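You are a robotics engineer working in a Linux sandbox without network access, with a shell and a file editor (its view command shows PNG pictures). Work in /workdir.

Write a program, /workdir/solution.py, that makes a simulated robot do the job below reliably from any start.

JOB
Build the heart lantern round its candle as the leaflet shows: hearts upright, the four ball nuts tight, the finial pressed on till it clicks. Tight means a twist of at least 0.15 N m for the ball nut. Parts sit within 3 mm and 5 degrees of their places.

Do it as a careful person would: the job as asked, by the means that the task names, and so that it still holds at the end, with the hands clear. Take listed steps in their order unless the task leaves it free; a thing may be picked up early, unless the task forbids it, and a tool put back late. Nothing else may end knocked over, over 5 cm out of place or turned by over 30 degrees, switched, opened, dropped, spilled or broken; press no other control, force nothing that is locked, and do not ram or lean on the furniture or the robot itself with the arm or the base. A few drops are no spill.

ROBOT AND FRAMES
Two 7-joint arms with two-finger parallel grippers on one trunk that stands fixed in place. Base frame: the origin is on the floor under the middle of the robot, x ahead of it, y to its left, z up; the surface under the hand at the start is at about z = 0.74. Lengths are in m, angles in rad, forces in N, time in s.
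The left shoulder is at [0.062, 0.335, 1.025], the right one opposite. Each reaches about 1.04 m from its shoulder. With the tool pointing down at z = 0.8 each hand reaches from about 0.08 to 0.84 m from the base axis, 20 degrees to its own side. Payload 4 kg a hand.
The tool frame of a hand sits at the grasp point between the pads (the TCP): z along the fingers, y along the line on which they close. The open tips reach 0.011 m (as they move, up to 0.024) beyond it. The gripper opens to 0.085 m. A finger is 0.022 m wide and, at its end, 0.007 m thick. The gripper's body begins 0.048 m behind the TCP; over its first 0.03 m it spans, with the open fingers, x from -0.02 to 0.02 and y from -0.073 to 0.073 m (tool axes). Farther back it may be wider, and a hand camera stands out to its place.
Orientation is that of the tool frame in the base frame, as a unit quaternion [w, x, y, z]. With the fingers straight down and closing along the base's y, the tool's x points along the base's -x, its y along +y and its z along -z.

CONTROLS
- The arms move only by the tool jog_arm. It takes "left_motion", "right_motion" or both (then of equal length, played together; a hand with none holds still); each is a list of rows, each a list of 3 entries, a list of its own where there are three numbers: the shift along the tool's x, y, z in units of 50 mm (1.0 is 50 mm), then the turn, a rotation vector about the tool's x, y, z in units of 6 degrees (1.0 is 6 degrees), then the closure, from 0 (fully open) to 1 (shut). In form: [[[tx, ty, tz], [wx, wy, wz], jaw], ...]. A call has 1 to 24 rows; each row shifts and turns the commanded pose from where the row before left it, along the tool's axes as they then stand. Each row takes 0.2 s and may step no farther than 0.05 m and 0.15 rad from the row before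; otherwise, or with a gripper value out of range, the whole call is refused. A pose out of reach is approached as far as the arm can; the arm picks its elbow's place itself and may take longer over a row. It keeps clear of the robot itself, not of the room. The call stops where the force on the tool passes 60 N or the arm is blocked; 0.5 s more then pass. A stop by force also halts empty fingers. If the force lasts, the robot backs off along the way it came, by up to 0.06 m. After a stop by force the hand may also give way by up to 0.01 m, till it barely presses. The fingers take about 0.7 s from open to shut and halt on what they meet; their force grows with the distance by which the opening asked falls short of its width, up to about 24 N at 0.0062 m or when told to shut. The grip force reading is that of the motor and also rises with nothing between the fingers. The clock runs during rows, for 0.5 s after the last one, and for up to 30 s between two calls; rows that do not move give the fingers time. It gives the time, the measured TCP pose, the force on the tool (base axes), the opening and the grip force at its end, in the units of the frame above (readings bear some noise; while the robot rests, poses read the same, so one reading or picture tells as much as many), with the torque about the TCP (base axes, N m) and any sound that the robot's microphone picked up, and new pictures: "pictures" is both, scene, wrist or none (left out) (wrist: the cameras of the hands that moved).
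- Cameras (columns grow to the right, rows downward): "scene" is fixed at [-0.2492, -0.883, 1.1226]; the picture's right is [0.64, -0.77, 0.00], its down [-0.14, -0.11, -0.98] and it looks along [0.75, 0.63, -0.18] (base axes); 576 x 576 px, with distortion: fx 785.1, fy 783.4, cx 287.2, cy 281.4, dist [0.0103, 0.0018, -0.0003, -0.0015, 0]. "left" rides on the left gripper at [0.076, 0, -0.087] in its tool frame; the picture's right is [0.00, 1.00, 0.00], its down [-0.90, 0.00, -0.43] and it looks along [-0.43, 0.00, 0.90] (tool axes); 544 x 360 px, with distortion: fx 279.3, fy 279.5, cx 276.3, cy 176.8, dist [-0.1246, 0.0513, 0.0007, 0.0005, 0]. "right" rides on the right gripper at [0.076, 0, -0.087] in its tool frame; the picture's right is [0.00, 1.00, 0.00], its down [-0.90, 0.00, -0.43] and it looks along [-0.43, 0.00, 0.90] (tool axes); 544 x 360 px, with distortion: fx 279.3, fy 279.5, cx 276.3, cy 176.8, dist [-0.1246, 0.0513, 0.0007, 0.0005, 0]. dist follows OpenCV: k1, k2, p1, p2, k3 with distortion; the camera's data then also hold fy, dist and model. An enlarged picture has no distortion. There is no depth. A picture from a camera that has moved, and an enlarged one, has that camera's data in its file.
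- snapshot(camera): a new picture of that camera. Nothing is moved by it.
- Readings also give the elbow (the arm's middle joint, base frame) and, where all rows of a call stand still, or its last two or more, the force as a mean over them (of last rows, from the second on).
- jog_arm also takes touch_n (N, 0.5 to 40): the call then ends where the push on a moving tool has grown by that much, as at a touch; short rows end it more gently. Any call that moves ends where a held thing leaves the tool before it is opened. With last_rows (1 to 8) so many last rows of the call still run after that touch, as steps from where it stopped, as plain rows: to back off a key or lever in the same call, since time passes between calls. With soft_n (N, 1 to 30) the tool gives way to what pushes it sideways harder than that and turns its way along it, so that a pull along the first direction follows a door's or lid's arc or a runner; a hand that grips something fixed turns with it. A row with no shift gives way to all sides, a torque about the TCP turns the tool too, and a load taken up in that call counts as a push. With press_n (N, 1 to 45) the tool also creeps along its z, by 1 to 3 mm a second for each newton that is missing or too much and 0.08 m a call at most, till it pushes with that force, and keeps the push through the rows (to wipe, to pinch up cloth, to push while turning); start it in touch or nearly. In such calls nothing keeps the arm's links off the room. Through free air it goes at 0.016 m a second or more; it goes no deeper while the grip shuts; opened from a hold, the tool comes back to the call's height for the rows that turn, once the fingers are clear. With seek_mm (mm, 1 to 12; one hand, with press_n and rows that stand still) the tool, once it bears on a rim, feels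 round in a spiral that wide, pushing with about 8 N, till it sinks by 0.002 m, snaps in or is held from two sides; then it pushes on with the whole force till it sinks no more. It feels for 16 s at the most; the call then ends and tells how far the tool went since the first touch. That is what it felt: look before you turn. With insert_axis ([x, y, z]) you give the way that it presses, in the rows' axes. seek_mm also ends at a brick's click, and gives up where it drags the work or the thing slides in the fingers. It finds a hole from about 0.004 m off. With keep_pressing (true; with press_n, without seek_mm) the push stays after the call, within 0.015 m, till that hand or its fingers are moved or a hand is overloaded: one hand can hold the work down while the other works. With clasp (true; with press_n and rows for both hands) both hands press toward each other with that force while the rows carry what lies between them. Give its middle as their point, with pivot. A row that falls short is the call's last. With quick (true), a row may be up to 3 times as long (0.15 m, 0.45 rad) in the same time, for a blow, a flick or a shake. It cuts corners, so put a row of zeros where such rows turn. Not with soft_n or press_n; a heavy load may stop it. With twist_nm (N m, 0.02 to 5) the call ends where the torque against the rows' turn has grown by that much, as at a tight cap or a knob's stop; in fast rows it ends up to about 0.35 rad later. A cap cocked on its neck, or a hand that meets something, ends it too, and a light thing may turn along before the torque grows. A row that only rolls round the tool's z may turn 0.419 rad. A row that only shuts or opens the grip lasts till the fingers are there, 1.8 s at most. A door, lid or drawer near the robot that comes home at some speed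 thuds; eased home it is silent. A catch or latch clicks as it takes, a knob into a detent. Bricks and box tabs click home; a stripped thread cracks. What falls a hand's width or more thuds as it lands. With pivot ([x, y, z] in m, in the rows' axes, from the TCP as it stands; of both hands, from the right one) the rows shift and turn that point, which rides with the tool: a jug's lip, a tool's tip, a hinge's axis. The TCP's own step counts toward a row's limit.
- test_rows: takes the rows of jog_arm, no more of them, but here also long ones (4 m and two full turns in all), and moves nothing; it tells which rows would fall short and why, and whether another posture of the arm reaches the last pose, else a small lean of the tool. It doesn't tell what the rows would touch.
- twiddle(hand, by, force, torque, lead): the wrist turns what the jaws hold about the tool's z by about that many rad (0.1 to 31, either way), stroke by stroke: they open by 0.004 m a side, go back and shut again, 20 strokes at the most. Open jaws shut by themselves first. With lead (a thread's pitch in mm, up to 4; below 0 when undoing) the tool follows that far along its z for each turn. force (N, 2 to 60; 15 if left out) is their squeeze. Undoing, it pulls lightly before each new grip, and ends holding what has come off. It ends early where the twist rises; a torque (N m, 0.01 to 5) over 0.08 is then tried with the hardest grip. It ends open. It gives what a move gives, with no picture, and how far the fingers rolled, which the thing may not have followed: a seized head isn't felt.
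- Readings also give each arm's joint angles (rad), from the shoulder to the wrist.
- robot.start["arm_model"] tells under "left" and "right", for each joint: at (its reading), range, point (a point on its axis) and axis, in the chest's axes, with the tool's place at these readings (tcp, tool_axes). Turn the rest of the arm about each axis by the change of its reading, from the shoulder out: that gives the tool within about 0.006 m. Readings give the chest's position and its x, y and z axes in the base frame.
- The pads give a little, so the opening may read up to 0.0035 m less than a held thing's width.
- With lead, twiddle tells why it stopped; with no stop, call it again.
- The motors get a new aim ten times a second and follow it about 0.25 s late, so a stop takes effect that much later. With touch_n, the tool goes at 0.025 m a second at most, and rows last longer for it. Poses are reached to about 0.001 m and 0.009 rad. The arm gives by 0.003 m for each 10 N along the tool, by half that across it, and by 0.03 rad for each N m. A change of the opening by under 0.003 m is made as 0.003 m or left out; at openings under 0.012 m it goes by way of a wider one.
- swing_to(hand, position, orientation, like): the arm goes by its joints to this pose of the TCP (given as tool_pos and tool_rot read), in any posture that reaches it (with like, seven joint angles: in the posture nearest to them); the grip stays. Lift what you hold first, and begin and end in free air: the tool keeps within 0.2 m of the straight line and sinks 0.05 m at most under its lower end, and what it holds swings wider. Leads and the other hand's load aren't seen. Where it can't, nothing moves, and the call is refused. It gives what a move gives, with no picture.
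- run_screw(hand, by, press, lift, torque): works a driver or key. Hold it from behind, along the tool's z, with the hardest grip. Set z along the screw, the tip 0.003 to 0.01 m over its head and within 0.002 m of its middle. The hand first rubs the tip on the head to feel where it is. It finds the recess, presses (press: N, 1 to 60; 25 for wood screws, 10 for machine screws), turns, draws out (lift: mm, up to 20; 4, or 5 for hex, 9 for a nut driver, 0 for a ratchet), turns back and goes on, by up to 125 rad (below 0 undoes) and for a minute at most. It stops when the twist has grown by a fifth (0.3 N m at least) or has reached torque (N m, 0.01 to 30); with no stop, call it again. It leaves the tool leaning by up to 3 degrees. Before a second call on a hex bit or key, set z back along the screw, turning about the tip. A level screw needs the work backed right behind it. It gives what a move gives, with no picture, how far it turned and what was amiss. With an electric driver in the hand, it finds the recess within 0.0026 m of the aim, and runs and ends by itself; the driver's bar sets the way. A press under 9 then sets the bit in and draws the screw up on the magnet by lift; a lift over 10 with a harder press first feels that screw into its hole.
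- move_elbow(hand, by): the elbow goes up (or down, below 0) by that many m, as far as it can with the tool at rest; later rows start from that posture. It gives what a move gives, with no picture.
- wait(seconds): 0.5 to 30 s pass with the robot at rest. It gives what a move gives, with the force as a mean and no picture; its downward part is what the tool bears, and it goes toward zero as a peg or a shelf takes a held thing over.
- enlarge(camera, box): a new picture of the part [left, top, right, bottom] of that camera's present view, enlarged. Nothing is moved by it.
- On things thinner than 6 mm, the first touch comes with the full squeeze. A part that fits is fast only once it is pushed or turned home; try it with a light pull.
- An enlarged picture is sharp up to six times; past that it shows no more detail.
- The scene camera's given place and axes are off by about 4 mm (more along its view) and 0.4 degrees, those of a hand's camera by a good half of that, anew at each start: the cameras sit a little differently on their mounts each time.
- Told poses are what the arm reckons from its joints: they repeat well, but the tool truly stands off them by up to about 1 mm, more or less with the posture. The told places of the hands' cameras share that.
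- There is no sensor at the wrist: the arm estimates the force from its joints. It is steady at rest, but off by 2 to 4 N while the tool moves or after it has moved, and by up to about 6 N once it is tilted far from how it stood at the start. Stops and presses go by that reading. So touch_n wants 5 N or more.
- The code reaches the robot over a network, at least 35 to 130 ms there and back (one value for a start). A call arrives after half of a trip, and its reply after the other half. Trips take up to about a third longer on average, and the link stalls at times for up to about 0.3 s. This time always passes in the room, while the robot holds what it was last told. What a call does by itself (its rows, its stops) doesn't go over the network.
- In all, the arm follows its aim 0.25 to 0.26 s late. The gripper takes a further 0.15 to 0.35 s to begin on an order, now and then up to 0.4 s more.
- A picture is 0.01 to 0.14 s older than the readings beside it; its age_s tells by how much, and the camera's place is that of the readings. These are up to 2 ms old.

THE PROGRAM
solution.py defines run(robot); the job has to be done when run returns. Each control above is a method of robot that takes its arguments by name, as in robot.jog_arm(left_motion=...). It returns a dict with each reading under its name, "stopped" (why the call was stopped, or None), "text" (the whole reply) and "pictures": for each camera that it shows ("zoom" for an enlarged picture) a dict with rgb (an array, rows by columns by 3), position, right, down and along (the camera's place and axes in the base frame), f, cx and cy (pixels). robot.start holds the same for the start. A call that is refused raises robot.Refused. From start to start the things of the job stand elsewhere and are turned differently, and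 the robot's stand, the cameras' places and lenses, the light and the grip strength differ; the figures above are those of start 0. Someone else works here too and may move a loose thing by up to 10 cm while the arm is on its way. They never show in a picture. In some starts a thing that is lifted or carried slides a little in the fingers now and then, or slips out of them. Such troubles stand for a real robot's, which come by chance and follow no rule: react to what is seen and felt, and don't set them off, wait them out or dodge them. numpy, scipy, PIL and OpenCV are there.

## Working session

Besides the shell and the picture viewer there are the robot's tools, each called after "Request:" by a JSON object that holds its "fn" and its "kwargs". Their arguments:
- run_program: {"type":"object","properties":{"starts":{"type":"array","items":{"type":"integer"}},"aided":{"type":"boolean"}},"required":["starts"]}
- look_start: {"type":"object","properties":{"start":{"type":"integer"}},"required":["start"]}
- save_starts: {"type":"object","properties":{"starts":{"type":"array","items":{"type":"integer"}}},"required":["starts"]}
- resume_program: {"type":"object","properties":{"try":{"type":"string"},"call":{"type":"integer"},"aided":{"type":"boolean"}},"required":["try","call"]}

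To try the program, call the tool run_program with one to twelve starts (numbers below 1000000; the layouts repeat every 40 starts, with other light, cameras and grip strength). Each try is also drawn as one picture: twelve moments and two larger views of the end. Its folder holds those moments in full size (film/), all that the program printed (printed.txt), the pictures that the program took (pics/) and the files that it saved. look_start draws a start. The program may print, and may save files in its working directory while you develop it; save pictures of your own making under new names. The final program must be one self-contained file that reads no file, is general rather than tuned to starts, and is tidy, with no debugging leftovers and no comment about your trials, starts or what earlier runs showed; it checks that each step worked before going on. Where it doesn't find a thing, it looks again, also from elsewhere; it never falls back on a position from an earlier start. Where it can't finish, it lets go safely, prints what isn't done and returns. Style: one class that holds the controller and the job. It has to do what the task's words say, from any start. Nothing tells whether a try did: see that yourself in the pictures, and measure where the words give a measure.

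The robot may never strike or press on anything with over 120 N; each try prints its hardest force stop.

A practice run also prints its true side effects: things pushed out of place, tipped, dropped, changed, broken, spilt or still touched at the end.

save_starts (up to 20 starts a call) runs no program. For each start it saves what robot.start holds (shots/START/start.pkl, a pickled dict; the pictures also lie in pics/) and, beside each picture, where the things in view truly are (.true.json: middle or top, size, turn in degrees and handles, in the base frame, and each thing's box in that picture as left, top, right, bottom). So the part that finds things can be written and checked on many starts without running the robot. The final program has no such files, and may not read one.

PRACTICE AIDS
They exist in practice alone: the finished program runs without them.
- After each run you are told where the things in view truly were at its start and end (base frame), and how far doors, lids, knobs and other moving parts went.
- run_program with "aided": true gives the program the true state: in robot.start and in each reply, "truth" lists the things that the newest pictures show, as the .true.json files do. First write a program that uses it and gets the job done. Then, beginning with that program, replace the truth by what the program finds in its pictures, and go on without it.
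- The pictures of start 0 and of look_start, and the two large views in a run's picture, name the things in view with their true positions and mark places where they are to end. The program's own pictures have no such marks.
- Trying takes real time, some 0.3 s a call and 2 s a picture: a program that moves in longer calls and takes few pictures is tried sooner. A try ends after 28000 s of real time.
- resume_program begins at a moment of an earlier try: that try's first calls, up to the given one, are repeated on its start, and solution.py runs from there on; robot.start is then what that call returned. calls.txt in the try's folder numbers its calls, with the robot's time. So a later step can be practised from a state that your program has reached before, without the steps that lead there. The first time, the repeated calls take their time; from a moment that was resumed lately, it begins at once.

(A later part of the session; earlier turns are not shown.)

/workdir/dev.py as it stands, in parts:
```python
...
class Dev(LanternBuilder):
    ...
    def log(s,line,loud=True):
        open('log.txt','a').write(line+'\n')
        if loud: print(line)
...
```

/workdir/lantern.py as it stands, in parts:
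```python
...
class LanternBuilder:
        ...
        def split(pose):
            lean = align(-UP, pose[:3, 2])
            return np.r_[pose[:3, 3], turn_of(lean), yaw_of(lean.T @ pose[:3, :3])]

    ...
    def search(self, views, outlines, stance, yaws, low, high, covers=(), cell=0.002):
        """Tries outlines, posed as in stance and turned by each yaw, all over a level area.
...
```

```bash
cd /workdir && cat > t40.py <<'E'
import re,sys,glob
g=lambda x:[float(v) for v in re.search(r'\(([-\d.]+),([-\d.]+),([-\d.]+)\)',x).groups()]
for f in sorted(glob.glob(f'runs/{sys.argv[1]}_start*/log.txt')):
    L=open(f).read().split('\n'); print(f[9:17],end=' ')
    for i,l in enumerate(L):
        if 'CKPT nut' in l: print('|',end=' ')
        if 'find_stud' in l and 'fit' in l[:6]:
            seg=L[i+1:i+22]; k=[j for j,x in enumerate(seg) if 'touch_n' in x]
            if not k: continue
            nx=[x for x in seg[k[0]:] if ' sight ' in x]
            if not nx: continue
            a,b=g(l),g(nx[0]); print('%.1f/%.1f/%s'%(((a[0]-b[0])**2+(a[1]-b[1])**2)**.5,b[2]-905,l[-3:]),end=' ')
    print()
E
python3 t40.py 037; grep -n "TROUBLE\|RECOVERED\|CKPT nut\|CKPT the_roof" runs/037_start170/log.txt | cut -c1-170
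```

```text
start160 
start167 
start169 1.1/6.8/.80 | 0.2/6.8/.00 | 0.9/6.8/.00 0.3/6.8/.00 0.3/6.8/.98 0.1/6.9/.00 0.3/6.7/.00 | 0.2/6.6/.00 | 
start170 0.7/6.3/.91 | 0.2/6.1/.98 | 1.1/6.1/.00 0.8/6.1/.00 0.2/6.0/.98 0.2/6.0/.98 1.0/6.3/.96 0.6/6.0/.98 0.6/6.3/.00 0.4/6.3/.96 
start172 0.4/6.7/.00 | 0.3/6.9/.00 | 0.5/7.1/.00 0.7/7.0/.98 0.8/7.1/.98 0.6/7.0/.00 0.7/7.1/.00 0.5/7.1/.00 0.4/6.9/.00 0.5/6.9/.98 0.8/6.8/.98 0.4/7.1/.00 0.7/7.1/.00 0.1/7.1/.00 0.1/7.0/.98 0.3/6.8/.00 0.1/6.9/.00 0.4/7.0/.98 | 0.5/6.9/.00 | 
start173 0.6/6.5/.77 | 0.1/6.6/.00 | 0.2/6.5/.00 0.7/6.5/.00 1.3/6.5/.00 0.4/6.4/.00 0.1/6.3/.00 0.3/6.7/.00 0.7/6.2/.00 0.5/6.4/.00 0.1/6.2/.00 0.5/6.4/.00 0.7/6.3/.00 0.7/6.3/.00 
start174 0.5/7.2/.00 | 0.7/7.1/.00 | 0.9/7.4/.80 | 0.6/7.4/.82 1.1/7.5/.00 | 
start175 0.5/6.5/.79 | 0.8/6.6/.87 | 0.5/6.6/.88 0.2/6.7/.81 0.5/6.8/.96 0.5/6.8/.00 0.6/6.6/.79 0.6/6.7/.88 0.4/6.7/.00 0.5/6.8/.90 0.5/6.6/.85 0.5/6.7/.94 0.6/6.6/.90 1.0/6.7/.00 1.0/6.7/.00 0.6/6.7/.90 | 
start176 0.4/6.5/.80 | 0.6/6.6/.96 | 0.3/6.4/.98 | 0.6/6.4/.00 0.6/6.6/.98 0.8/6.4/.98 0.4/6.4/.00 0.6/6.5/.00 0.5/6.3/.00 0.8/6.5/.98 0.6/6.4/.00 0.7/6.6/.00 0.5/6.6/.98 0.9/6.6/.00 | 
start177 0.7/6.4/.98 | 
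start178 0.6/6.5/.89 | 0.1/6.6/.00 | 
start179 0.6/6.0/.91 | 0.8/6.4/.96 | 0.9/6.4/.00 0.7/6.4/.00 0.5/6.4/.00 0.6/6.6/.00 0.3/6.4/.00 1.4/6.4/.00 0.2/6.3/.00 1.0/6.3/.00 0.4/6.3/.00 | 1.1/6.5/.00 | 
412:== CKPT the_roof call 333 t 506.3 real 936
483:== CKPT nut_1 call 398 t 793.8 real 1781
534:== CKPT nut_2 call 442 t 1044.2 real 2508
687:  TROUBLE #571 a nut couldn't be set on its stud | stretch>attempt>advance>fit_nut>set_on_stud
794:  TROUBLE #659 a nut couldn't be set on its stud | stretch>attempt>advance>fit_nut>set_on_stud
831:  TROUBLE #694 the nut slipped from the fingers | carry>settle>travel>follow>check_hold
850:  RECOVERED nut #695-716 (643.5,334.9,958.0) y-0.1 t0.4 -> (639.8,345.8,766.6) y0.0 t0.0
890:  TROUBLE #754 the nut slipped from the fingers | carry>settle>travel>follow>check_hold
911:  RECOVERED nut #755-778 (647.5,341.3,827.8) y-110.4 t22.5 -> (606.1,249.9,766.1) y0.0 t0.0
963:  TROUBLE #827 the nut slipped from the fingers | carry>settle>travel>follow>check_hold
984:  RECOVERED nut #828-851 (660.9,333.3,888.3) y-103.4 t39.8 -> (701.2,291.4,766.6) y0.0 t0.0
1072:  TROUBLE #935 the nut slipped from the fingers | carry>settle>travel>follow>check_hold
```

```bash
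cd /workdir && sed -n '795,1085p' runs/037_start170/log.txt | grep -v "locate\|move_elbow" | cut -c1-175 | awk '/EXAMINE|TROUBLE|RECOV|w2[0-9]\.|w[0-9]\.|w-0|touch|fit/' | head -120
```

```text
  #661 t1291 l  (589.0,109.8,983.1) y48.0 t0.4 F [-1.2, 1.1, -0.8] Mz -0.14 w23.5 q0.1,-1.2   
  #662 t1294 l  (644.1,336.3,982.1) y-0.0 t0.5 F [-1.4, 2.0, 0.4] Mz -0.06 w23.5 q-0.1,-0.0   
  #663 t1296 l  (643.9,335.2,800.6) y0.1 t0.5 F [-0.8, 1.4, 0.9] Mz -0.12 w23.5 q-0.1,-0.0   
  #664 t1298 l  (644.5,335.1,781.9) y0.1 t0.5 F [-0.2, 2.0, 1.2] Mz 0.08 w23.5 q-0.1,-0.0 {'touch_n': 5} STOP 6: touch 
  fit163 spot #672 (643.5,334.9,764.0) y0.0 t0.0 d [0.1 0.2 0. ] q1.00
  fit164 examine #684 (643.6,334.8,764.3) y0.0 t0.0 d [ 0.2 -0.1  0.3] q0.99
  EXAMINE #684 (643.6,334.8,764.0) y0.0 t0.0 tilt 0
  fit165 spot #689 (643.4,334.7,764.0) y0.0 t0.0 d [-0.2 -0.1  0. ] q1.00
  #691 t1335 l  (643.3,334.6,782.1) y0.1 t0.4 F [-2.2, 2.2, 1.9] Mz 0.17 w41.2 q-0.3,-0.2 {'touch_n': 8.0}  
  #692 t1336 l  (643.3,334.7,782.3) y0.1 t0.4 F [-1.5, 1.3, 1.2] Mz 0.08 w23.5 q-0.3,-0.2   
  #693 t1337 l  (643.9,334.2,794.4) y0.1 t0.4 F [-1.5, 1.7, -0.2] Mz -0.32 w23.5 q-0.3,-0.2   
  #694 t1339 l  (643.6,334.7,976.3) y-0.0 t0.3 F [-1.2, 2.2, 0.3] Mz -0.03 w0.0 q-0.4,-0.1  STOP 7: the held thing left the tool {'heard': 'thud'}
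  TROUBLE #694 the nut slipped from the fingers | carry>settle>travel>follow>check_hold
  #696 t1341 l  (643.2,335.1,1109.9) y0.0 t0.2 F [-0.6, 2.4, -0.6] Mz -0.12 w0.0 q-0.4,-0.1   
  #697 t1343 l  (593.7,215.9,1110.5) y0.0 t25.5 F [-1.0, 1.6, -0.7] Mz -0.17 w0.0 q-0.5,-0.5   
  #699 t1345 l  (493.7,335.5,1110.8) y0.0 t25.5 F [-0.1, 0.9, -0.4] Mz -0.09 w0.0 q-0.4,0.0   
  #700 t1346 l  (493.7,335.5,1109.8) y0.0 t25.5 F [-0.5, 1.1, -0.3] Mz -0.06 w0.0 q-0.4,0.0   
  #702 t1347 l  (493.8,335.4,1109.4) y0.0 t25.5 F [-0.5, 1.1, -0.4] Mz -0.07 w0.0 q-0.4,0.0   
  #703 t1349 l  (593.3,440.0,1109.2) y0.0 t25.5 F [0.0, 1.6, -0.1] Mz -0.18 w0.0 q-0.3,0.2   
  #705 t1352 l  (619.6,382.8,1108.8) y-38.1 t12.6 F [0.1, 2.1, 0.6] Mz -0.05 w0.0 q-0.4,0.6   
  #706 t1354 l  (646.0,327.1,1109.7) y-74.4 t0.3 F [-2.1, 1.3, -0.5] Mz -0.13 w0.0 q-0.5,1.2   
  #707 t1357 l  (645.2,327.2,950.0) y-74.3 t0.3 F [-0.1, 0.8, 0.4] Mz -0.03 w0.0 q-0.5,1.1   
  #709 t1359 l  (653.4,337.2,950.2) y-33.9 t0.3 F [-0.8, 0.9, -0.4] Mz -0.09 w0.0 q-0.3,0.5   
  #710 t1360 l  (659.9,346.6,949.7) y-0.1 t0.3 F [-0.7, 1.3, 0.2] Mz -0.14 w0.0 q-0.2,-0.0   
  #711 t1362 l  (659.9,346.6,949.8) y-0.2 t0.3 F [-0.8, 1.3, 0.2] Mz -0.15 w0.0 q-0.2,-0.0   
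  #713 t1363 l  (660.0,346.6,950.0) y-0.2 t0.3 F [-0.8, 1.4, 0.2] Mz -0.14 w0.0 q-0.2,-0.0   
  #714 t1365 l  (652.2,356.8,949.6) y40.7 t0.0 F [-1.4, 1.2, -0.3] Mz -0.1 w0.0 q-0.1,-0.7   
  #715 t1366 l  (646.1,365.2,950.1) y74.7 t0.2 F [0.2, 0.2, -0.3] Mz -0.06 w0.0 q0.1,-1.2   
  fit166 confirm #716 (639.8,345.8,766.6) y0.0 t0.0 d [ 0.3 -0.   0.6] q0.94
  RECOVERED nut #695-716 (643.5,334.9,958.0) y-0.1 t0.4 -> (639.8,345.8,766.6) y0.0 t0.0
  fit167 spot #724 (639.5,345.6,766.6) y0.0 t0.0 d [-0.2  0.3  0. ] q0.82
  fit168 examine #737 (639.9,345.8,765.7) y0.0 t0.0 d [ 0.3  0.2 -0.8] q0.85
  EXAMINE #737 (639.9,345.8,766.3) y-79.5 t68.3 tilt 112
  fit169 spot #743 (639.8,345.3,766.3) y-79.5 t68.3 d [-0.   0.1  0. ] q0.90
  #745 t1409 l  (642.9,329.1,778.8) y100.5 t57.1 F [-1.1, 1.0, -0.7] Mz -0.13 w40.0 q0.5,-2.2 {'touch_n': 8.0}  
  #746 t1410 l  (643.1,329.1,778.9) y100.5 t57.1 F [-1.1, 1.3, -0.6] Mz -0.15 w23.5 q0.5,-2.2   
  #747 t1411 l  (642.8,329.1,791.3) y100.5 t57.1 F [-0.5, 1.6, -2.7] Mz -0.31 w23.5 q0.5,-2.2   
  #748 t1412 l  (642.7,329.7,842.5) y100.5 t57.1 F [-0.3, 1.4, -1.1] Mz -0.26 w23.5 q0.4,-2.1   
  #749 t1415 l  (642.3,329.5,842.1) y44.9 t51.7 F [-0.2, 0.7, -1.2] Mz -0.14 w23.5 q0.3,-1.6   
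  #750 t1417 l  (641.4,329.4,841.9) y9.3 t47.6 F [0.0, 1.4, -1.4] Mz 0.01 w23.5 q0.1,-1.0   
  #751 t1419 l  (640.7,328.8,842.2) y-23.2 t44.7 F [0.2, 1.4, -1.0] Mz -0.09 w23.5 q-0.0,-0.5   
  #752 t1421 l  (640.2,329.1,842.2) y-54.1 t43.5 F [-0.5, 1.2, -1.2] Mz -0.27 w23.5 q-0.1,-0.0   
  #754 t1424 l  (638.9,328.5,841.7) y-91.5 t43.5 F [-1.3, 0.1, -1.3] Mz -0.11 w0.0 q-0.1,0.4  STOP 1: the held thing left the tool 
  TROUBLE #754 the nut slipped from the fingers | carry>settle>travel>follow>check_hold
  #756 t1426 l  (638.5,328.9,1109.8) y-91.5 t43.4 F [0.0, 1.2, -1.3] Mz -0.05 w0.0 q-0.3,1.1   
  #757 t1429 l  (623.1,290.0,1109.3) y-60.5 t33.8 F [1.1, 1.0, -1.0] Mz -0.04 w0.0 q-0.2,0.5   
  #758 t1430 l  (610.8,255.8,1109.5) y-34.6 t27.8 F [0.0, 1.8, -0.6] Mz -0.14 w0.0 q-0.2,0.1   
  #759 t1432 l  (597.5,221.5,1109.5) y0.2 t25.7 F [-0.1, 2.5, 0.3] Mz -0.16 w0.0 q-0.2,-0.4   
  #761 t1434 l  (597.0,221.8,1109.4) y0.0 t25.7 F [-0.1, 2.4, 0.5] Mz -0.16 w0.0 q-0.2,-0.4   
  #762 t1436 l  (497.1,341.7,1109.8) y-0.2 t25.4 F [0.6, 1.1, 1.0] Mz -0.08 w0.0 q-0.1,0.1   
  #764 t1437 l  (497.1,342.1,1109.7) y-0.2 t25.4 F [0.6, 1.1, 0.9] Mz -0.08 w0.0 q-0.1,0.1   
  #765 t1439 l  (597.7,440.4,1109.7) y-0.2 t25.4 F [0.0, 1.1, -0.3] Mz -0.17 w0.0 q0.0,0.3   
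  #767 t1442 l  (604.6,335.5,1109.8) y-38.0 t12.7 F [-0.4, 2.1, 0.0] Mz -0.22 w0.0 q-0.1,0.6   
  #768 t1444 l  (611.4,231.2,1109.6) y-74.7 t0.2 F [-1.2, 2.9, 0.3] Mz 0.03 w0.0 q-0.2,1.1   
  #769 t1446 l  (611.1,231.8,950.1) y-74.6 t0.2 F [-0.9, 1.7, 0.5] Mz 0.0 w0.0 q-0.3,1.0   
  #771 t1448 l  (619.0,241.4,950.3) y-33.8 t0.1 F [-1.4, 1.6, -0.3] Mz -0.03 w0.0 q-0.1,0.4   
  #772 t1450 l  (625.3,249.8,950.3) y-0.2 t0.1 F [0.0, 1.7, 1.1] Mz 0.05 w0.0 q0.0,-0.1   
  #773 t1451 l  (625.4,250.0,950.5) y-0.3 t0.2 F [0.0, 1.8, 1.1] Mz 0.05 w0.0 q0.0,-0.1   
  #775 t1453 l  (618.4,260.8,950.4) y40.6 t0.2 F [-1.3, 1.5, 0.4] Mz -0.1 w0.0 q0.2,-0.7   
  #776 t1455 l  (611.7,269.5,950.1) y74.5 t0.4 F [-0.8, 2.0, 0.9] Mz 0.07 w0.0 q0.4,-1.2   
  #777 t1456 l  (611.7,269.6,950.2) y74.5 t0.4 F [-0.6, 1.9, 1.0] Mz 0.07 w0.0 q0.4,-1.2   
  fit170 confirm #778 (606.1,249.9,766.1) y0.0 t0.0 d [ 0.5 -0.4  0.1] q0.96
  RECOVERED nut #755-778 (647.5,341.3,827.8) y-110.4 t22.5 -> (606.1,249.9,766.1) y0.0 t0.0
  fit171 spot #786 (605.7,250.3,766.1) y0.0 t0.0 d [ 0.2 -0.2  0. ] q0.99
  fit172 examine #798 (606.1,250.2,765.9) y0.0 t0.0 d [ 0.4 -0.  -0.1] q0.89
  EXAMINE #798 (606.1,250.2,766.3) y-53.6 t58.2 tilt 122
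  fit173 spot #802 (606.3,250.1,766.3) y-53.6 t58.2 d [ 0.2 -0.1  0. ] q1.00
  #804 t1493 l  (605.8,249.9,784.6) y30.2 t0.3 F [-0.4, 2.1, 2.1] Mz 0.08 w40.0 q0.0,-0.6 {'touch_n': 8.0}  
  #805 t1494 l  (605.8,249.9,784.9) y30.2 t0.3 F [-0.3, 2.1, 2.3] Mz 0.08 w23.5 q0.0,-0.6   
  #806 t1496 l  (606.8,249.4,797.0) y30.2 t0.2 F [-0.4, 1.6, -0.8] Mz -0.22 w23.5 q0.0,-0.6   
  #807 t1497 l  (606.2,250.3,925.7) y30.2 t0.2 F [-1.1, 1.6, 0.5] Mz -0.22 w23.5 q0.1,-0.6   
  #808 t1499 l  (698.2,309.9,924.9) y-6.4 t0.4 F [-1.6, 1.6, 0.7] Mz -0.1 w23.5 q-0.1,0.1   
  #809 t1501 l  (698.4,309.6,804.6) y-6.3 t0.4 F [-0.7, 1.0, 0.5] Mz -0.06 w23.5 q-0.1,0.0   
  #810 t1503 l  (698.7,309.7,785.1) y-6.3 t0.4 F [-0.2, 1.8, 1.8] Mz 0.16 w23.5 q-0.1,0.0 {'touch_n': 5} STOP 6: touch 
  fit174 spot #818 (698.5,309.0,766.3) y-90.0 t58.2 d [0.  0.1 0. ] q0.83
  #820 t1519 l  (698.3,291.5,777.3) y89.6 t57.1 F [-0.2, 1.4, -0.8] Mz -0.05 w41.2 q0.6,-2.0 {'touch_n': 8.0}  
  #821 t1522 l  (698.5,291.7,778.5) y89.5 t57.1 F [-0.6, 1.5, -1.0] Mz -0.16 w23.5 q0.6,-2.0   
  #822 t1523 l  (698.3,291.3,791.3) y89.5 t57.1 F [0.9, 2.2, -1.7] Mz -0.13 w23.5 q0.6,-2.0   
  #823 t1524 l  (698.7,291.8,902.3) y89.5 t57.1 F [-1.1, 1.6, -2.1] Mz -0.26 w23.5 q0.6,-1.9   
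  #824 t1527 l  (685.2,300.0,902.9) y26.4 t51.9 F [0.2, 1.3, -2.0] Mz -0.07 w23.5 q0.5,-1.2   
  #825 t1529 l  (673.1,307.0,903.1) y-7.6 t48.1 F [0.6, 1.0, -1.4] Mz 0.01 w23.5 q0.3,-0.6   
  #826 t1531 l  (661.6,313.8,902.9) y-41.3 t45.7 F [1.6, 0.6, -1.0] Mz 0.18 w23.5 q0.2,-0.0   
  #827 t1533 l  (653.1,319.8,904.2) y-71.0 t45.0 F [-0.4, 1.1, -1.4] Mz -0.23 w0.0 q0.1,0.4  STOP 6: the held thing left the tool 
  TROUBLE #827 the nut slipped from the fingers | carry>settle>travel>follow>check_hold
  #829 t1535 l  (656.8,319.2,1111.5) y-71.0 t44.9 F [0.0, 2.2, -1.3] Mz -0.25 w0.0 q0.0,0.8   
  #830 t1537 l  (636.4,280.0,1112.4) y-50.1 t33.8 F [0.0, 1.7, -0.6] Mz -0.15 w0.0 q0.0,0.4   
  #831 t1538 l  (619.0,247.1,1112.0) y-29.1 t26.9 F [0.0, 1.5, 1.2] Mz -0.13 w0.0 q0.0,0.1   
  #832 t1540 l  (602.0,214.4,1111.8) y-1.2 t24.5 F [0.4, 1.8, 1.2] Mz -0.12 w0.0 q0.0,-0.3   
  #834 t1542 l  (509.9,332.7,1112.1) y-0.1 t25.2 F [0.3, 1.2, -0.3] Mz -0.14 w0.0 q0.1,0.0   
  #835 t1543 l  (510.7,332.6,1110.4) y-0.2 t25.3 F [-0.5, 1.4, 0.6] Mz -0.09 w0.0 q0.1,0.0   
  #837 t1545 l  (599.8,439.8,1109.2) y-0.2 t25.3 F [0.4, 0.1, 0.9] Mz 0.0 w0.0 q0.2,0.4   
  #838 t1546 l  (599.6,439.5,1109.5) y-0.2 t25.3 F [0.2, 0.3, 0.9] Mz -0.02 w0.0 q0.2,0.4   
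  #840 t1548 l  (653.0,355.6,1109.6) y-37.9 t12.5 F [-1.2, 1.6, 1.0] Mz -0.12 w0.0 q0.1,0.7   
  #841 t1550 l  (707.1,270.5,1109.3) y-74.9 t8.1 F [-1.2, 3.3, 0.1] Mz -0.2 w0.0 q-0.0,1.2   
  #842 t1553 l  (706.6,271.0,949.7) y-74.5 t0.2 F [-1.7, 2.1, 0.0] Mz -0.09 w0.0 q-0.0,1.2   
  #844 t1555 l  (714.7,281.0,950.8) y-34.0 t0.3 F [-1.7, 1.0, 0.3] Mz 0.03 w0.0 q0.1,0.6   
  #845 t1556 l  (721.4,289.0,950.3) y-0.1 t0.2 F [-1.6, 1.0, -0.4] Mz 0.08 w0.0 q0.2,-0.0   
  #846 t1558 l  (721.6,288.9,950.6) y-0.2 t0.2 F [-1.6, 1.0, -0.2] Mz 0.08 w0.0 q0.2,-0.0   
  #848 t1560 l  (713.9,300.1,950.1) y40.7 t0.3 F [-0.7, 2.5, 0.5] Mz -0.04 w0.0 q0.3,-0.7   
  #849 t1561 l  (707.1,309.0,950.0) y74.4 t0.3 F [-0.6, 1.8, 0.4] Mz -0.1 w0.0 q0.4,-1.2   
  #850 t1563 l  (707.1,309.1,949.7) y74.4 t0.3 F [-0.6, 1.8, 0.5] Mz -0.11 w0.0 q0.4,-1.2   
  fit175 confirm #851 (701.2,291.4,766.6) y0.0 t0.0 d [0.4 0.  0.6] q1.00
  RECOVERED nut #828-851 (660.9,333.3,888.3) y-103.4 t39.8 -> (701.2,291.4,766.6) y0.0 t0.0
  fit176 spot #858 (700.9,291.3,766.6) y0.0 t0.0 d [ 0.2 -0.1  0. ] q1.00
  fit177 examine #870 (701.1,291.3,766.2) y0.0 t0.0 d [ 0.3  0.1 -0.5] q0.98
  EXAMINE #870 (701.1,291.3,766.3) y143.4 t29.4 tilt 151
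  fit178 spot #877 (701.5,291.5,766.3) y143.4 t29.4 d [-0.2  0.2  0. ] q1.00
  #879 t1603 l  (695.6,295.0,785.4) y-36.6 t21.5 F [-1.0, 2.7, 0.6] Mz 0.02 w40.0 q-0.4,0.6 {'touch_n': 8.0}  
  #880 t1605 l  (695.5,295.1,785.3) y-36.6 t21.5 F [-0.8, 2.4, 0.6] Mz 0.02 w23.5 q-0.4,0.6   
  #881 t1606 l  (696.2,295.0,798.1) y-36.6 t21.5 F [0.8, 1.5, -0.8] Mz -0.27 w23.5 q-0.4,0.6   
  #882 t1608 l  (696.0,295.0,927.8) y-36.5 t21.5 F [-0.4, 2.6, 1.1] Mz -0.16 w23.5 q-0.4,0.6   
  #883 t1609 l  (675.3,316.6,927.2) y-18.2 t6.1 F [-0.7, 1.8, 1.4] Mz -0.05 w23.5 q-0.2,0.3   
  #884 t1611 l  (655.3,338.2,927.7) y-0.2 t17.2 F [-1.8, 1.3, 0.5] Mz -0.05 w23.5 q-0.1,-0.0   
  #885 t1613 l  (655.8,338.7,807.5) y-0.1 t17.2 F [-1.8, 2.7, 0.2] Mz -0.03 w23.5 q-0.1,-0.0   
  #886 t1615 l  (655.7,338.7,785.6) y-0.1 t17.2 F [-0.2, 2.5, 1.9] Mz 0.16 w23.5 q-0.1,-0.0 {'touch_n': 5} STOP 6: touch 
  fit179 spot #894 (647.7,336.9,768.3) y180.0 t68.0 d [0.3 0.  0. ] q0.84
  fit180 examine #906 (648.3,337.6,765.9) y0.0 t0.0 d [ 0.6  0.7 -2.4] q0.83
  EXAMINE #906 (648.3,337.6,766.3) y178.4 t64.2 tilt 116
  fit181 spot #912 (648.6,337.5,766.3) y178.4 t64.2 d [-0.3 -0.1  0. ] q1.00
  #914 t1654 l  (648.7,337.7,784.3) y-45.0 t0.2 F [-0.2, 1.9, 1.2] Mz 0.13 w40.9 q-0.2,0.7 {'touch_n': 8.0}  
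```

```bash
cd /workdir && awk '/CKPT tightening_nut_4/{f=1} f' runs/037_start169/log.txt | grep -v "locate\|move_elbow" | cut -c1-190 | sed -n '18,62p'; echo; awk '/CKPT tightening_nut_4/{f=1} f' runs/037_start174/log.txt | grep -v "locate\|move_elbow" | cut -c1-190 | tail -32
```

```text
  fit159 sight #761 (519.3,-235.4,876.2) y-0.5 t55.6 d [-0.1 -0.2 -0.3] q0.76
  SIGHT #761 finial [ 0.  -0.1  0.3] 0.6deg q0.76
  #762 t1921 r  (519.3,-272.0,1079.8) y-0.5 t55.5 F [-1.1, -1.3, 2.5] Mz -0.25 w27.9 q0.0,0.6   
  #763 t1923 r  (519.0,-272.4,902.4) y-0.5 t55.5 F [-1.3, 0.4, 2.9] Mz -0.23 w27.9 q0.0,0.9   
  #764 t1926 r  (519.1,-239.2,880.0) y-0.5 t55.5 F [-0.4, -1.6, 1.6] Mz -0.17 w27.9 q-0.0,1.0 {'touch_n': 8.0}  
  #765 t1927 r  (519.1,-239.3,880.2) y-0.5 t55.5 F [-0.4, -1.1, 2.1] Mz -0.11 w13.6 q-0.0,1.0   
  #766 t1928 l  (519.5,-224.4,890.2) y89.6 t36.4 F [0.4, 0.5, -0.3] Mz -0.15 w52.4 q-0.0,-1.8   
  #767 t1930 l  (519.6,-194.2,931.2) y89.6 t36.3 F [0.9, 0.8, 0.5] Mz -0.16 w52.4 q-0.0,-1.8   
  #768 t1931 l  (519.3,-194.8,1079.2) y89.6 t36.3 F [-0.2, 1.7, 0.3] Mz -0.35 w52.4 q0.1,-2.0   
  #769 t1933 l  (494.7,10.8,1078.8) y55.6 t23.8 F [0.2, 0.5, -0.1] Mz -0.41 w52.4 q0.0,-1.3   
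  #770 t1935 l  (470.2,215.6,1078.5) y25.9 t10.8 F [0.1, -0.1, 0.2] Mz -0.24 w52.4 q0.0,-0.6   
  #771 t1937 l  (449.7,386.5,1078.5) y0.0 t0.3 F [-0.5, -0.2, -0.4] Mz -0.15 w52.4 q0.1,0.2   
  #772 t1939 r  (519.3,-239.4,1019.1) y-0.5 t55.5 F [-0.6, -0.5, 2.5] Mz -0.13 w13.6 q0.0,0.7   
  #773 t1944 r  (498.1,9.1,1018.1) y93.8 t0.2 F [-0.7, -0.8, 0.9] Mz -0.05 w13.6 q-0.2,0.9   
  #774 t1945 r  (497.9,8.9,978.0) y93.7 t0.2 F [0.1, 0.1, 1.9] Mz -0.14 w13.6 q-0.2,0.9   
  fit160 spot #775 (497.4,7.9,888.0) y2.3 t0.0 d [0.6 0.8 0. ] q0.96
  fit161 sight #776 (497.4,8.9,970.4) y93.2 t2.4 d [-0.1 -0.2 -1.9] q1.00
  fit162 sight #776 (497.4,9.0,970.4) y93.2 t2.3 d [-0.  -1.3 -1.3] q1.00
  SIGHT #776 finial [-0.2 -0.1  1.9] 2.3deg q1.00
  #777 t1947 r  (497.3,8.2,980.6) y93.2 t2.4 F [0.5, -1.0, 1.9] Mz -0.1 w13.6 q-0.1,0.9   
  fit163 sight #778 (497.4,7.9,972.9) y92.3 t0.1 d [-0.  -0.1 -0.2] q1.00
  fit164 sight #778 (497.4,7.9,972.9) y92.3 t0.1 d [-0.  -0.1 -0.2] q1.00
  SIGHT #778 finial [-0.1 -0.   0.2] 0.4deg q1.00
  #779 t1948 r  (497.4,8.1,972.4) y93.1 t2.3 F [-0.3, -0.9, 3.3] Mz -0.06 w13.6 q-0.1,0.9   
  #780 t1950 r  (497.8,8.6,966.2) y93.2 t2.4 F [-1.5, -0.6, 4.6] Mz -0.02 w13.6 q-0.1,0.9 {'touch_n': 6} STOP 4: touch 
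  #781 t1951 r  (497.6,8.6,981.2) y93.2 t2.4 F [-0.9, 0.3, 1.4] Mz -0.11 w13.6 q-0.1,0.9   
  #782 t1952 r  (497.5,8.6,980.7) y93.2 t2.4 F [-0.7, 0.2, 1.4] Mz -0.09 w13.6 q-0.1,0.9   
  fit165 spot #783 (497.6,7.9,888.0) y2.3 t0.0 d [0.2 0.  0. ] q0.97
  fit166 sight #784 (497.4,8.2,973.1) y91.9 t0.1 d [-0.  -0.   0.2] q1.00
  fit167 sight #784 (497.4,8.2,973.2) y91.9 t0.1 d [-0.   0.  -0.4] q1.00
  SIGHT #784 finial [-0.  -0.  -0.2] 0.4deg q1.00
  #785 t1953 r  (498.2,8.0,972.6) y93.2 t2.4 F [-1.2, 0.2, 1.8] Mz -0.1 w13.6 q-0.1,0.9   
  #786 t1955 r  (498.2,8.3,966.0) y93.2 t2.4 F [-1.0, 0.5, 2.7] Mz -0.05 w13.6 q-0.1,0.9 {'touch_n': 6} STOP 4: touch 
  #787 t1956 r  (497.9,8.2,980.8) y93.2 t2.4 F [-0.9, 0.3, -1.3] Mz -0.25 w13.6 q-0.1,0.9   
  #788 t1957 r  (497.9,8.2,980.7) y93.6 t2.4 F [-1.3, 0.3, -1.1] Mz -0.18 w13.6 q-0.1,0.9   
  fit168 spot #789 (497.6,8.2,888.0) y2.3 t0.0 d [-0.   0.3  0. ] q0.97
  fit169 sight #790 (497.7,8.5,973.1) y92.1 t0.2 d [-0.1  0.2  0.4] q1.00
  fit170 sight #790 (497.8,8.4,973.0) y92.1 t0.2 d [-0.1  0.  -0.3] q1.00
  SIGHT #790 finial [ 0.2 -0.1 -0.4] 0.4deg q1.00
  #791 t1959 r  (497.5,8.9,972.1) y93.6 t2.4 F [-1.9, -1.0, -0.1] Mz -0.12 w13.6 q-0.1,0.9   
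  #792 t1960 r  (497.7,9.1,965.7) y93.6 t2.4 F [-0.4, -1.9, 1.0] Mz -0.2 w13.6 q-0.1,0.9 {'touch_n': 6} STOP 4: touch 
  #793 t1961 r  (497.9,8.9,980.6) y93.6 t2.4 F [0.1, -0.4, 1.3] Mz -0.09 w13.6 q-0.1,0.9   
  #794 t1962 r  (497.9,8.8,979.9) y93.6 t2.4 F [0.1, -0.3, 1.4] Mz -0.08 w13.6 q-0.1,0.9   
  fit171 spot #795 (497.5,8.1,888.0) y2.3 t0.0 d [-0.1 -0.1  0. ] q0.95
  fit172 sight #796 (497.8,8.3,972.6) y91.8 t0.1 d [ 0.  -0.2 -0. ] q1.00

  #682 t1892 l  (543.4,325.9,1079.4) y60.1 t31.3 F [-3.6, -0.8, 0.2] Mz 0.23 w52.1 q0.1,-0.8   
  #683 t1894 l  (493.4,357.8,1079.5) y28.0 t14.6 F [-1.2, 0.6, -1.1] Mz 0.07 w52.1 q0.0,-0.3   
  #684 t1896 l  (450.7,385.1,1079.3) y0.0 t0.3 F [-0.2, -0.4, -1.2] Mz 0.15 w52.1 q-0.0,0.1   
  #685 t1898 r  (580.8,241.1,1019.7) y0.2 t48.8 F [2.0, -3.5, 1.2] Mz 0.03 w13.7 q-0.1,-0.6   
  #686 t1903 r  (527.5,-0.0,1019.6) y87.4 t0.5 F [2.1, -2.1, -0.1] Mz -0.15 w13.7 q-0.1,0.9   
  #687 t1904 r  (527.1,0.4,979.7) y87.4 t0.5 F [1.2, -1.8, 0.4] Mz -0.04 w13.7 q-0.1,0.9   
  fit135 spot #688 (528.6,5.3,888.0) y-1.9 t0.0 d [0.2 0.4 0. ] q1.00
  fit136 sight #689 (527.6,2.5,973.4) y86.8 t1.5 d [ 0.4 -1.5 -0.8] q0.95
  fit137 sight #689 (527.6,2.4,973.4) y86.7 t1.6 d [ 0.4 -0.4 -0.3] q0.96
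  SIGHT #689 finial [-1.4  0.5  0.8] 1.3deg q0.95
  #690 t1906 r  (528.2,5.3,979.5) y88.7 t1.3 F [1.3, -1.4, -0.5] Mz -0.01 w13.7 q-0.1,0.9   
  fit138 sight #691 (528.3,5.1,972.7) y87.8 t0.3 d [-0.  -0.1 -0.1] q1.00
  fit139 sight #691 (528.3,5.2,972.7) y87.8 t0.2 d [-0.  -0.5 -0. ] q1.00
  SIGHT #691 finial [-0.1 -0.   0.1] 0.4deg q1.00
  #692 t1907 r  (527.9,5.4,970.9) y88.7 t1.3 F [1.2, -2.2, 0.6] Mz 0.02 w13.7 q-0.1,0.9   
  #693 t1909 r  (528.2,4.8,958.1) y88.7 t1.2 F [0.7, -3.3, -1.3] Mz -0.02 w13.7 q-0.1,0.9 {'touch_n': 6} STOP 5: touch {'heard': 'snap'}
  #694 t1911 r  (528.3,5.0,957.9) y88.7 t1.5 F [-3.3, -6.1, 18.2] Mz -0.03 w13.7 q-0.1,0.9 {'press_n': 18}  
  #695 t1914 r  (528.6,6.5,948.9) y88.7 t1.4 F [-3.6, -4.2, 25.7] Mz 0.1 w13.7 q-0.1,0.9 {'press_n': 26}  
  #696 t1916 r  (528.8,6.7,948.8) y88.7 t1.6 F [-5.5, -5.6, 33.1] Mz 0.1 w13.7 q-0.1,0.9 {'press_n': 32}  
  #697 t1919 r  (529.1,6.9,948.7) y88.7 t1.7 F [-6.5, -6.5, 38.7] Mz 0.11 w13.7 q-0.1,0.9 {'press_n': 38}  
  #698 t1921 r  (529.2,7.1,948.7) y88.9 t1.7 F [-7.5, -6.5, 45.6] Mz 0.13 w13.7 q-0.1,0.9 {'press_n': 45}  
  #699 t1924 r  (529.5,7.3,948.7) y88.9 t1.7 F [-7.3, -6.7, 45.4] Mz 0.13 w13.7 q-0.1,0.9 {'press_n': 45}  
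  #700 t1925 r  (529.5,7.2,948.6) y88.9 t1.7 F [-6.8, -6.4, 43.7] Mz 0.06 w13.7 q-0.1,0.9   
  #701 t1927 r  (529.3,7.1,948.7) y88.9 t1.1 F [0.8, -1.7, 0.3] Mz 0.04 w29.6 q-0.1,0.9   
  #702 t1929 r  (528.0,5.4,967.3) y88.9 t1.4 F [1.1, -0.7, 0.5] Mz -0.23 w29.6 q-0.1,0.9   
  TROUBLE #702 the finial didn't click | run>stretch>attempt>advance>fit_finial
== CKPT trouble call 705 t 1928.8 real 5966
  #706 t1930 l  (451.1,385.0,1079.7) y0.0 t0.3 F [-1.4, -0.8, -1.9] Mz 0.04 w52.1 q-0.0,0.1   
  #707 t1931 l  (451.1,385.1,1079.7) y0.0 t0.3 F [-1.4, -0.8, -1.8] Mz 0.06 w52.1 q-0.0,0.1   
  #708 t1933 r  (527.3,5.1,1080.7) y88.9 t1.4 F [1.2, -0.5, -0.3] Mz -0.13 w29.6 q-0.1,0.9   
  #709 t1936 r  (450.0,-386.2,1079.8) y0.0 t0.1 F [0.1, -0.6, -0.3] Mz -0.09 w29.6 q0.3,0.2   
== CKPT end call 709 t 1936.2 real 5971
```

```bash
cd /workdir && for k in 172 176 179; do echo == $k; awk '/CKPT tightening_nut_4/{f=1} f' runs/037_start$k/log.txt | grep -v "locate\|move_elbow" | cut -c1-190 | grep -B3 -A1 "press_n" | head -14; done; grep -h "finial" runs/037_start1{69,72,74,76,79}/printed.txt | tail -5
```

```text
== 172
  SIGHT #969 finial [-0.2  0.   0.2] 0.4deg q1.00
  #970 t2120 r  (514.0,59.7,969.5) y105.8 t1.1 F [-0.3, 0.8, -0.9] Mz -0.05 w13.6 q-0.2,1.1   
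  #971 t2122 r  (514.2,59.6,958.3) y105.8 t1.1 F [0.8, 0.4, 0.5] Mz -0.12 w13.6 q-0.2,1.1 {'touch_n': 6} STOP 5: touch 
  #972 t2124 r  (513.8,60.1,954.7) y105.7 t1.6 F [-3.1, -2.9, 16.3] Mz -0.15 w13.6 q-0.2,1.1 {'press_n': 18}  {'heard': 'snap'}
  #973 t2125 r  (513.8,60.1,954.6) y105.5 t1.5 F [-2.2, -2.6, 15.0] Mz -0.08 w13.6 q-0.2,1.1   
== 176
  SIGHT #841 finial [-0.  -0.1  0. ] 0.1deg q1.00
  #842 t1928 r  (502.9,60.6,973.3) y89.4 t0.7 F [1.0, 1.4, 0.1] Mz 0.28 w13.7 q-0.1,0.8   
  #843 t1930 r  (502.7,60.2,960.2) y89.4 t0.7 F [0.9, -0.2, 2.4] Mz 0.08 w13.7 q-0.1,0.8 {'touch_n': 6} STOP 5: touch 
  #844 t1932 r  (502.8,60.3,959.7) y89.2 t0.6 F [-1.5, -2.9, 16.9] Mz 0.1 w13.7 q-0.1,0.8 {'press_n': 18}  
  #845 t1935 r  (502.6,61.3,952.9) y89.1 t0.7 F [-2.9, -1.7, 22.2] Mz -0.02 w13.7 q-0.1,0.8 {'press_n': 26}  {'heard': 'snap'}
  #846 t1936 r  (502.6,61.3,952.9) y89.2 t0.6 F [-2.0, -2.5, 19.0] Mz 0.03 w13.7 q-0.1,0.8   
== 179
  SIGHT #911 finial [ 0.1 -0.  -0.2] 0.1deg q1.00
  #912 t2083 r  (511.8,32.9,972.9) y94.9 t0.8 F [0.4, 0.2, -0.3] Mz -0.06 w13.5 q-0.1,1.0   
  #913 t2084 r  (511.7,32.5,960.0) y94.9 t0.7 F [1.5, 0.6, 1.4] Mz 0.03 w13.5 q-0.1,1.0 {'touch_n': 6} STOP 5: touch 
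  #914 t2087 r  (512.0,33.6,952.8) y94.9 t0.7 F [-3.7, -3.1, 15.2] Mz 0.13 w13.5 q-0.1,0.9 {'press_n': 18}  {'heard': 'snap'}
  #915 t2088 r  (512.0,33.5,952.8) y94.9 t0.7 F [-3.2, -2.6, 12.5] Mz 0.13 w13.5 q-0.1,0.9   
GAVE UP in the finial
  TROUBLE #702 the finial didn't click | run>stretch>attempt>advance>fit_finial
GAVE UP in the finial
  TROUBLE #826 the finial isn't where it was | stage>shift>take>grasp>spot
  RECOVERED finial #827-847 (734.0,-93.7,747.0) y-86.5 t87.7 -> (778.3,-135.6,747.8) y80.5 t87.7
```

```bash
cd /workdir && grep -l "press_n': 18" runs/*/log.txt | while read f; do echo $f; grep -B1 -A3 "press_n': 18" $f | cut -c1-160 | grep "press_n\|touch_n"; done 2>/dev/null | head -80
```

```text
runs/032_start81/log.txt
  #558 t1660 r  (493.4,2.3,960.8) y91.1 t0.3 F [0.0, 1.3, 1.4] Mz 0.08 w13.7 q-0.2,0.9 {'touch_n': 6} STOP 5: touch 
  #559 t1662 r  (493.4,2.5,959.5) y91.1 t0.5 F [-5.0, -3.6, 17.7] Mz 0.06 w13.7 q-0.2,0.8 {'press_n': 18}  {'heard': 'snap'}
runs/032_start82/log.txt
  #641 t1795 r  (491.0,2.4,958.8) y89.4 t0.6 F [-1.5, -0.9, 1.2] Mz 0.0 w13.5 q-0.3,0.8 {'touch_n': 6} STOP 5: touch 
  #642 t1797 r  (491.1,2.5,957.5) y89.4 t0.9 F [-5.5, -5.3, 18.0] Mz -0.01 w13.5 q-0.3,0.8 {'press_n': 18}  {'heard': 'snap'}
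runs/032_start86/log.txt
  #553 t1668 r  (488.5,12.8,959.4) y89.6 t0.7 F [-0.3, -1.1, 1.6] Mz 0.12 w13.7 q-0.2,0.8 {'touch_n': 6} STOP 5: touch 
  #554 t1671 r  (488.3,12.2,958.3) y89.6 t0.7 F [-4.3, -5.2, 17.7] Mz 0.09 w13.7 q-0.2,0.8 {'press_n': 18}  {'heard': 'snap'}
runs/032_start87/log.txt
  #1450 t3118 r  (503.7,0.6,957.2) y87.9 t1.2 F [-0.9, -2.0, 1.4] Mz -0.01 w13.4 q-0.2,0.8 {'touch_n': 6} STOP 5: touch 
  #1451 t3121 r  (503.7,0.4,955.7) y87.9 t1.3 F [-4.7, -6.3, 17.4] Mz -0.1 w13.4 q-0.2,0.8 {'press_n': 18}  {'heard': 'snap'}
runs/032_start88/log.txt
  #607 t1814 r  (488.4,-4.2,958.3) y89.5 t0.1 F [-1.8, 1.3, -0.1] Mz 0.02 w13.6 q-0.2,0.8 {'touch_n': 6} STOP 5: touch 
  #608 t1817 r  (488.5,-3.9,957.0) y89.5 t0.6 F [-6.9, -4.1, 18.1] Mz 0.04 w13.6 q-0.2,0.8 {'press_n': 18}  {'heard': 'snap'}
runs/037_start172/log.txt
  #971 t2122 r  (514.2,59.6,958.3) y105.8 t1.1 F [0.8, 0.4, 0.5] Mz -0.12 w13.6 q-0.2,1.1 {'touch_n': 6} STOP 5: touch 
  #972 t2124 r  (513.8,60.1,954.7) y105.7 t1.6 F [-3.1, -2.9, 16.3] Mz -0.15 w13.6 q-0.2,1.1 {'press_n': 18}  {'heard': 'snap'}
runs/037_start174/log.txt
  #693 t1909 r  (528.2,4.8,958.1) y88.7 t1.2 F [0.7, -3.3, -1.3] Mz -0.02 w13.7 q-0.1,0.9 {'touch_n': 6} STOP 5: touch {'heard': 'snap'}
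  #694 t1911 r  (528.3,5.0,957.9) y88.7 t1.5 F [-3.3, -6.1, 18.2] Mz -0.03 w13.7 q-0.1,0.9 {'press_n': 18}  
  #695 t1914 r  (528.6,6.5,948.9) y88.7 t1.4 F [-3.6, -4.2, 25.7] Mz 0.1 w13.7 q-0.1,0.9 {'press_n': 26}  
  #696 t1916 r  (528.8,6.7,948.8) y88.7 t1.6 F [-5.5, -5.6, 33.1] Mz 0.1 w13.7 q-0.1,0.9 {'press_n': 32}  
  #697 t1919 r  (529.1,6.9,948.7) y88.7 t1.7 F [-6.5, -6.5, 38.7] Mz 0.11 w13.7 q-0.1,0.9 {'press_n': 38}  
runs/037_start176/log.txt
  #843 t1930 r  (502.7,60.2,960.2) y89.4 t0.7 F [0.9, -0.2, 2.4] Mz 0.08 w13.7 q-0.1,0.8 {'touch_n': 6} STOP 5: touch 
  #844 t1932 r  (502.8,60.3,959.7) y89.2 t0.6 F [-1.5, -2.9, 16.9] Mz 0.1 w13.7 q-0.1,0.8 {'press_n': 18}  
  #845 t1935 r  (502.6,61.3,952.9) y89.1 t0.7 F [-2.9, -1.7, 22.2] Mz -0.02 w13.7 q-0.1,0.8 {'press_n': 26}  {'heard': 'snap'}
runs/037_start179/log.txt
  #913 t2084 r  (511.7,32.5,960.0) y94.9 t0.7 F [1.5, 0.6, 1.4] Mz 0.03 w13.5 q-0.1,1.0 {'touch_n': 6} STOP 5: touch 
  #914 t2087 r  (512.0,33.6,952.8) y94.9 t0.7 F [-3.7, -3.1, 15.2] Mz 0.13 w13.5 q-0.1,0.9 {'press_n': 18}  {'heard': 'snap'}
```

```bash
cd /workdir && grep -n "examine\|TROUBLE\|RECOVERED\|EXAMINE\|CKPT nut" runs/037_start177/log.txt | cut -c1-170 | head -30; grep -h " examine " runs/037_start*/log.txt | grep -o "q[01]\.[0-9]*" | sort | uniq -c | awk '{printf "%s:%s ",$2,$1}'
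```

```text
422:  fit75 examine #346 (527.8,180.1,765.4) y0.0 t0.0 d [-0.  -1.4  1.4] q0.53
423:  TROUBLE #346 a nut isn't where it was | advance>fit_nut>stand_up>examine>examine
446:  RECOVERED nut #347-372 (527.8,181.5,764.0) y15.0 t0.0 -> (528.0,179.7,766.2) y0.0 t0.0
465:  fit78 examine #392 (528.1,180.0,765.5) y0.0 t0.0 d [ 1.3 -0.8 -0.7] q0.59
466:  TROUBLE #392 a nut isn't where it was | advance>fit_nut>stand_up>examine>examine
488:  RECOVERED nut #393-417 (526.8,180.8,766.2) y0.0 t0.0 -> (528.0,179.9,765.3) y0.0 t0.0
508:  fit81 examine #438 (528.1,180.0,765.7) y0.0 t0.0 d [ 0.5 -1.1  0.4] q0.55
509:  TROUBLE #438 a nut isn't where it was | advance>fit_nut>stand_up>examine>examine
531:  RECOVERED nut #439-463 (527.6,181.1,765.3) y0.0 t0.0 -> (528.2,179.6,766.1) y0.0 t0.0
550:  fit84 examine #483 (528.1,179.8,765.7) y0.0 t0.0 d [ 1.2 -1.2 -0.4] q0.52
551:  TROUBLE #483 a nut isn't where it was | advance>fit_nut>stand_up>examine>examine
573:  RECOVERED nut #484-508 (526.9,181.0,766.1) y0.0 t0.0 -> (527.9,179.8,766.0) y0.0 t0.0
592:  fit87 examine #528 (528.1,180.0,765.6) y0.0 t0.0 d [ 1.2 -0.8 -0.4] q0.53
593:  TROUBLE #528 a nut isn't where it was | advance>fit_nut>stand_up>examine>examine
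615:  RECOVERED nut #529-553 (526.9,180.8,766.0) y0.0 t0.0 -> (527.9,179.8,765.4) y0.0 t0.0
635:  fit90 examine #574 (528.4,180.0,765.5) y0.0 t0.0 d [ 1.  -1.2  0.1] q0.65
636:  EXAMINE #574 (528.4,180.0,764.0) y0.0 t0.0 tilt 0
673:== CKPT nut_1 call 605 t 1073.4 real 2222
689:  fit100 examine #622 (468.1,245.3,765.4) y0.0 t0.0 d [ 0.1 -1.6  1.4] q0.50
690:  TROUBLE #622 a nut isn't where it was | advance>fit_nut>stand_up>examine>examine
712:  RECOVERED nut #623-647 (468.0,246.9,764.0) y0.0 t0.0 -> (468.4,245.0,766.3) y0.0 t0.0
732:  fit103 examine #668 (468.6,245.4,765.8) y0.0 t0.0 d [ 1.  -0.5 -0.5] q0.55
733:  TROUBLE #668 a nut isn't where it was | advance>fit_nut>stand_up>examine>examine
755:  RECOVERED nut #669-693 (467.6,245.8,766.3) y0.0 t0.0 -> (468.4,245.0,766.4) y0.0 t0.0
773:  fit106 examine #712 (468.7,245.3,766.0) y0.0 t0.0 d [ 1.2 -1.  -0.4] q0.55
774:  TROUBLE #712 a nut isn't where it was | advance>fit_nut>stand_up>examine>examine
798:  RECOVERED nut #713-739 (467.6,246.3,766.4) y0.0 t0.0 -> (468.7,245.1,766.1) y0.0 t0.0
818:  fit109 examine #760 (468.8,245.4,765.7) y0.0 t0.0 d [ 1.1 -0.8 -0.4] q0.54
819:  TROUBLE #760 a nut isn't where it was | advance>fit_nut>stand_up>examine>examine
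820:  TROUBLE #760 dev cap | <module>>run>stretch>attempt>regroup
q0.50:1 q0.52:1 q0.53:2 q0.54:1 q0.55:3 q0.59:1 q0.65:1 q0.76:1 q0.77:1 q0.80:1 q0.83:1 q0.85:3 q0.89:2 q0.91:1 q0.92:1 q0.93:1 q0.94:2 q0.95:2 q0.96:2 q0.97:5 q0.98:3 q0.99:16 q1.00:22 
```

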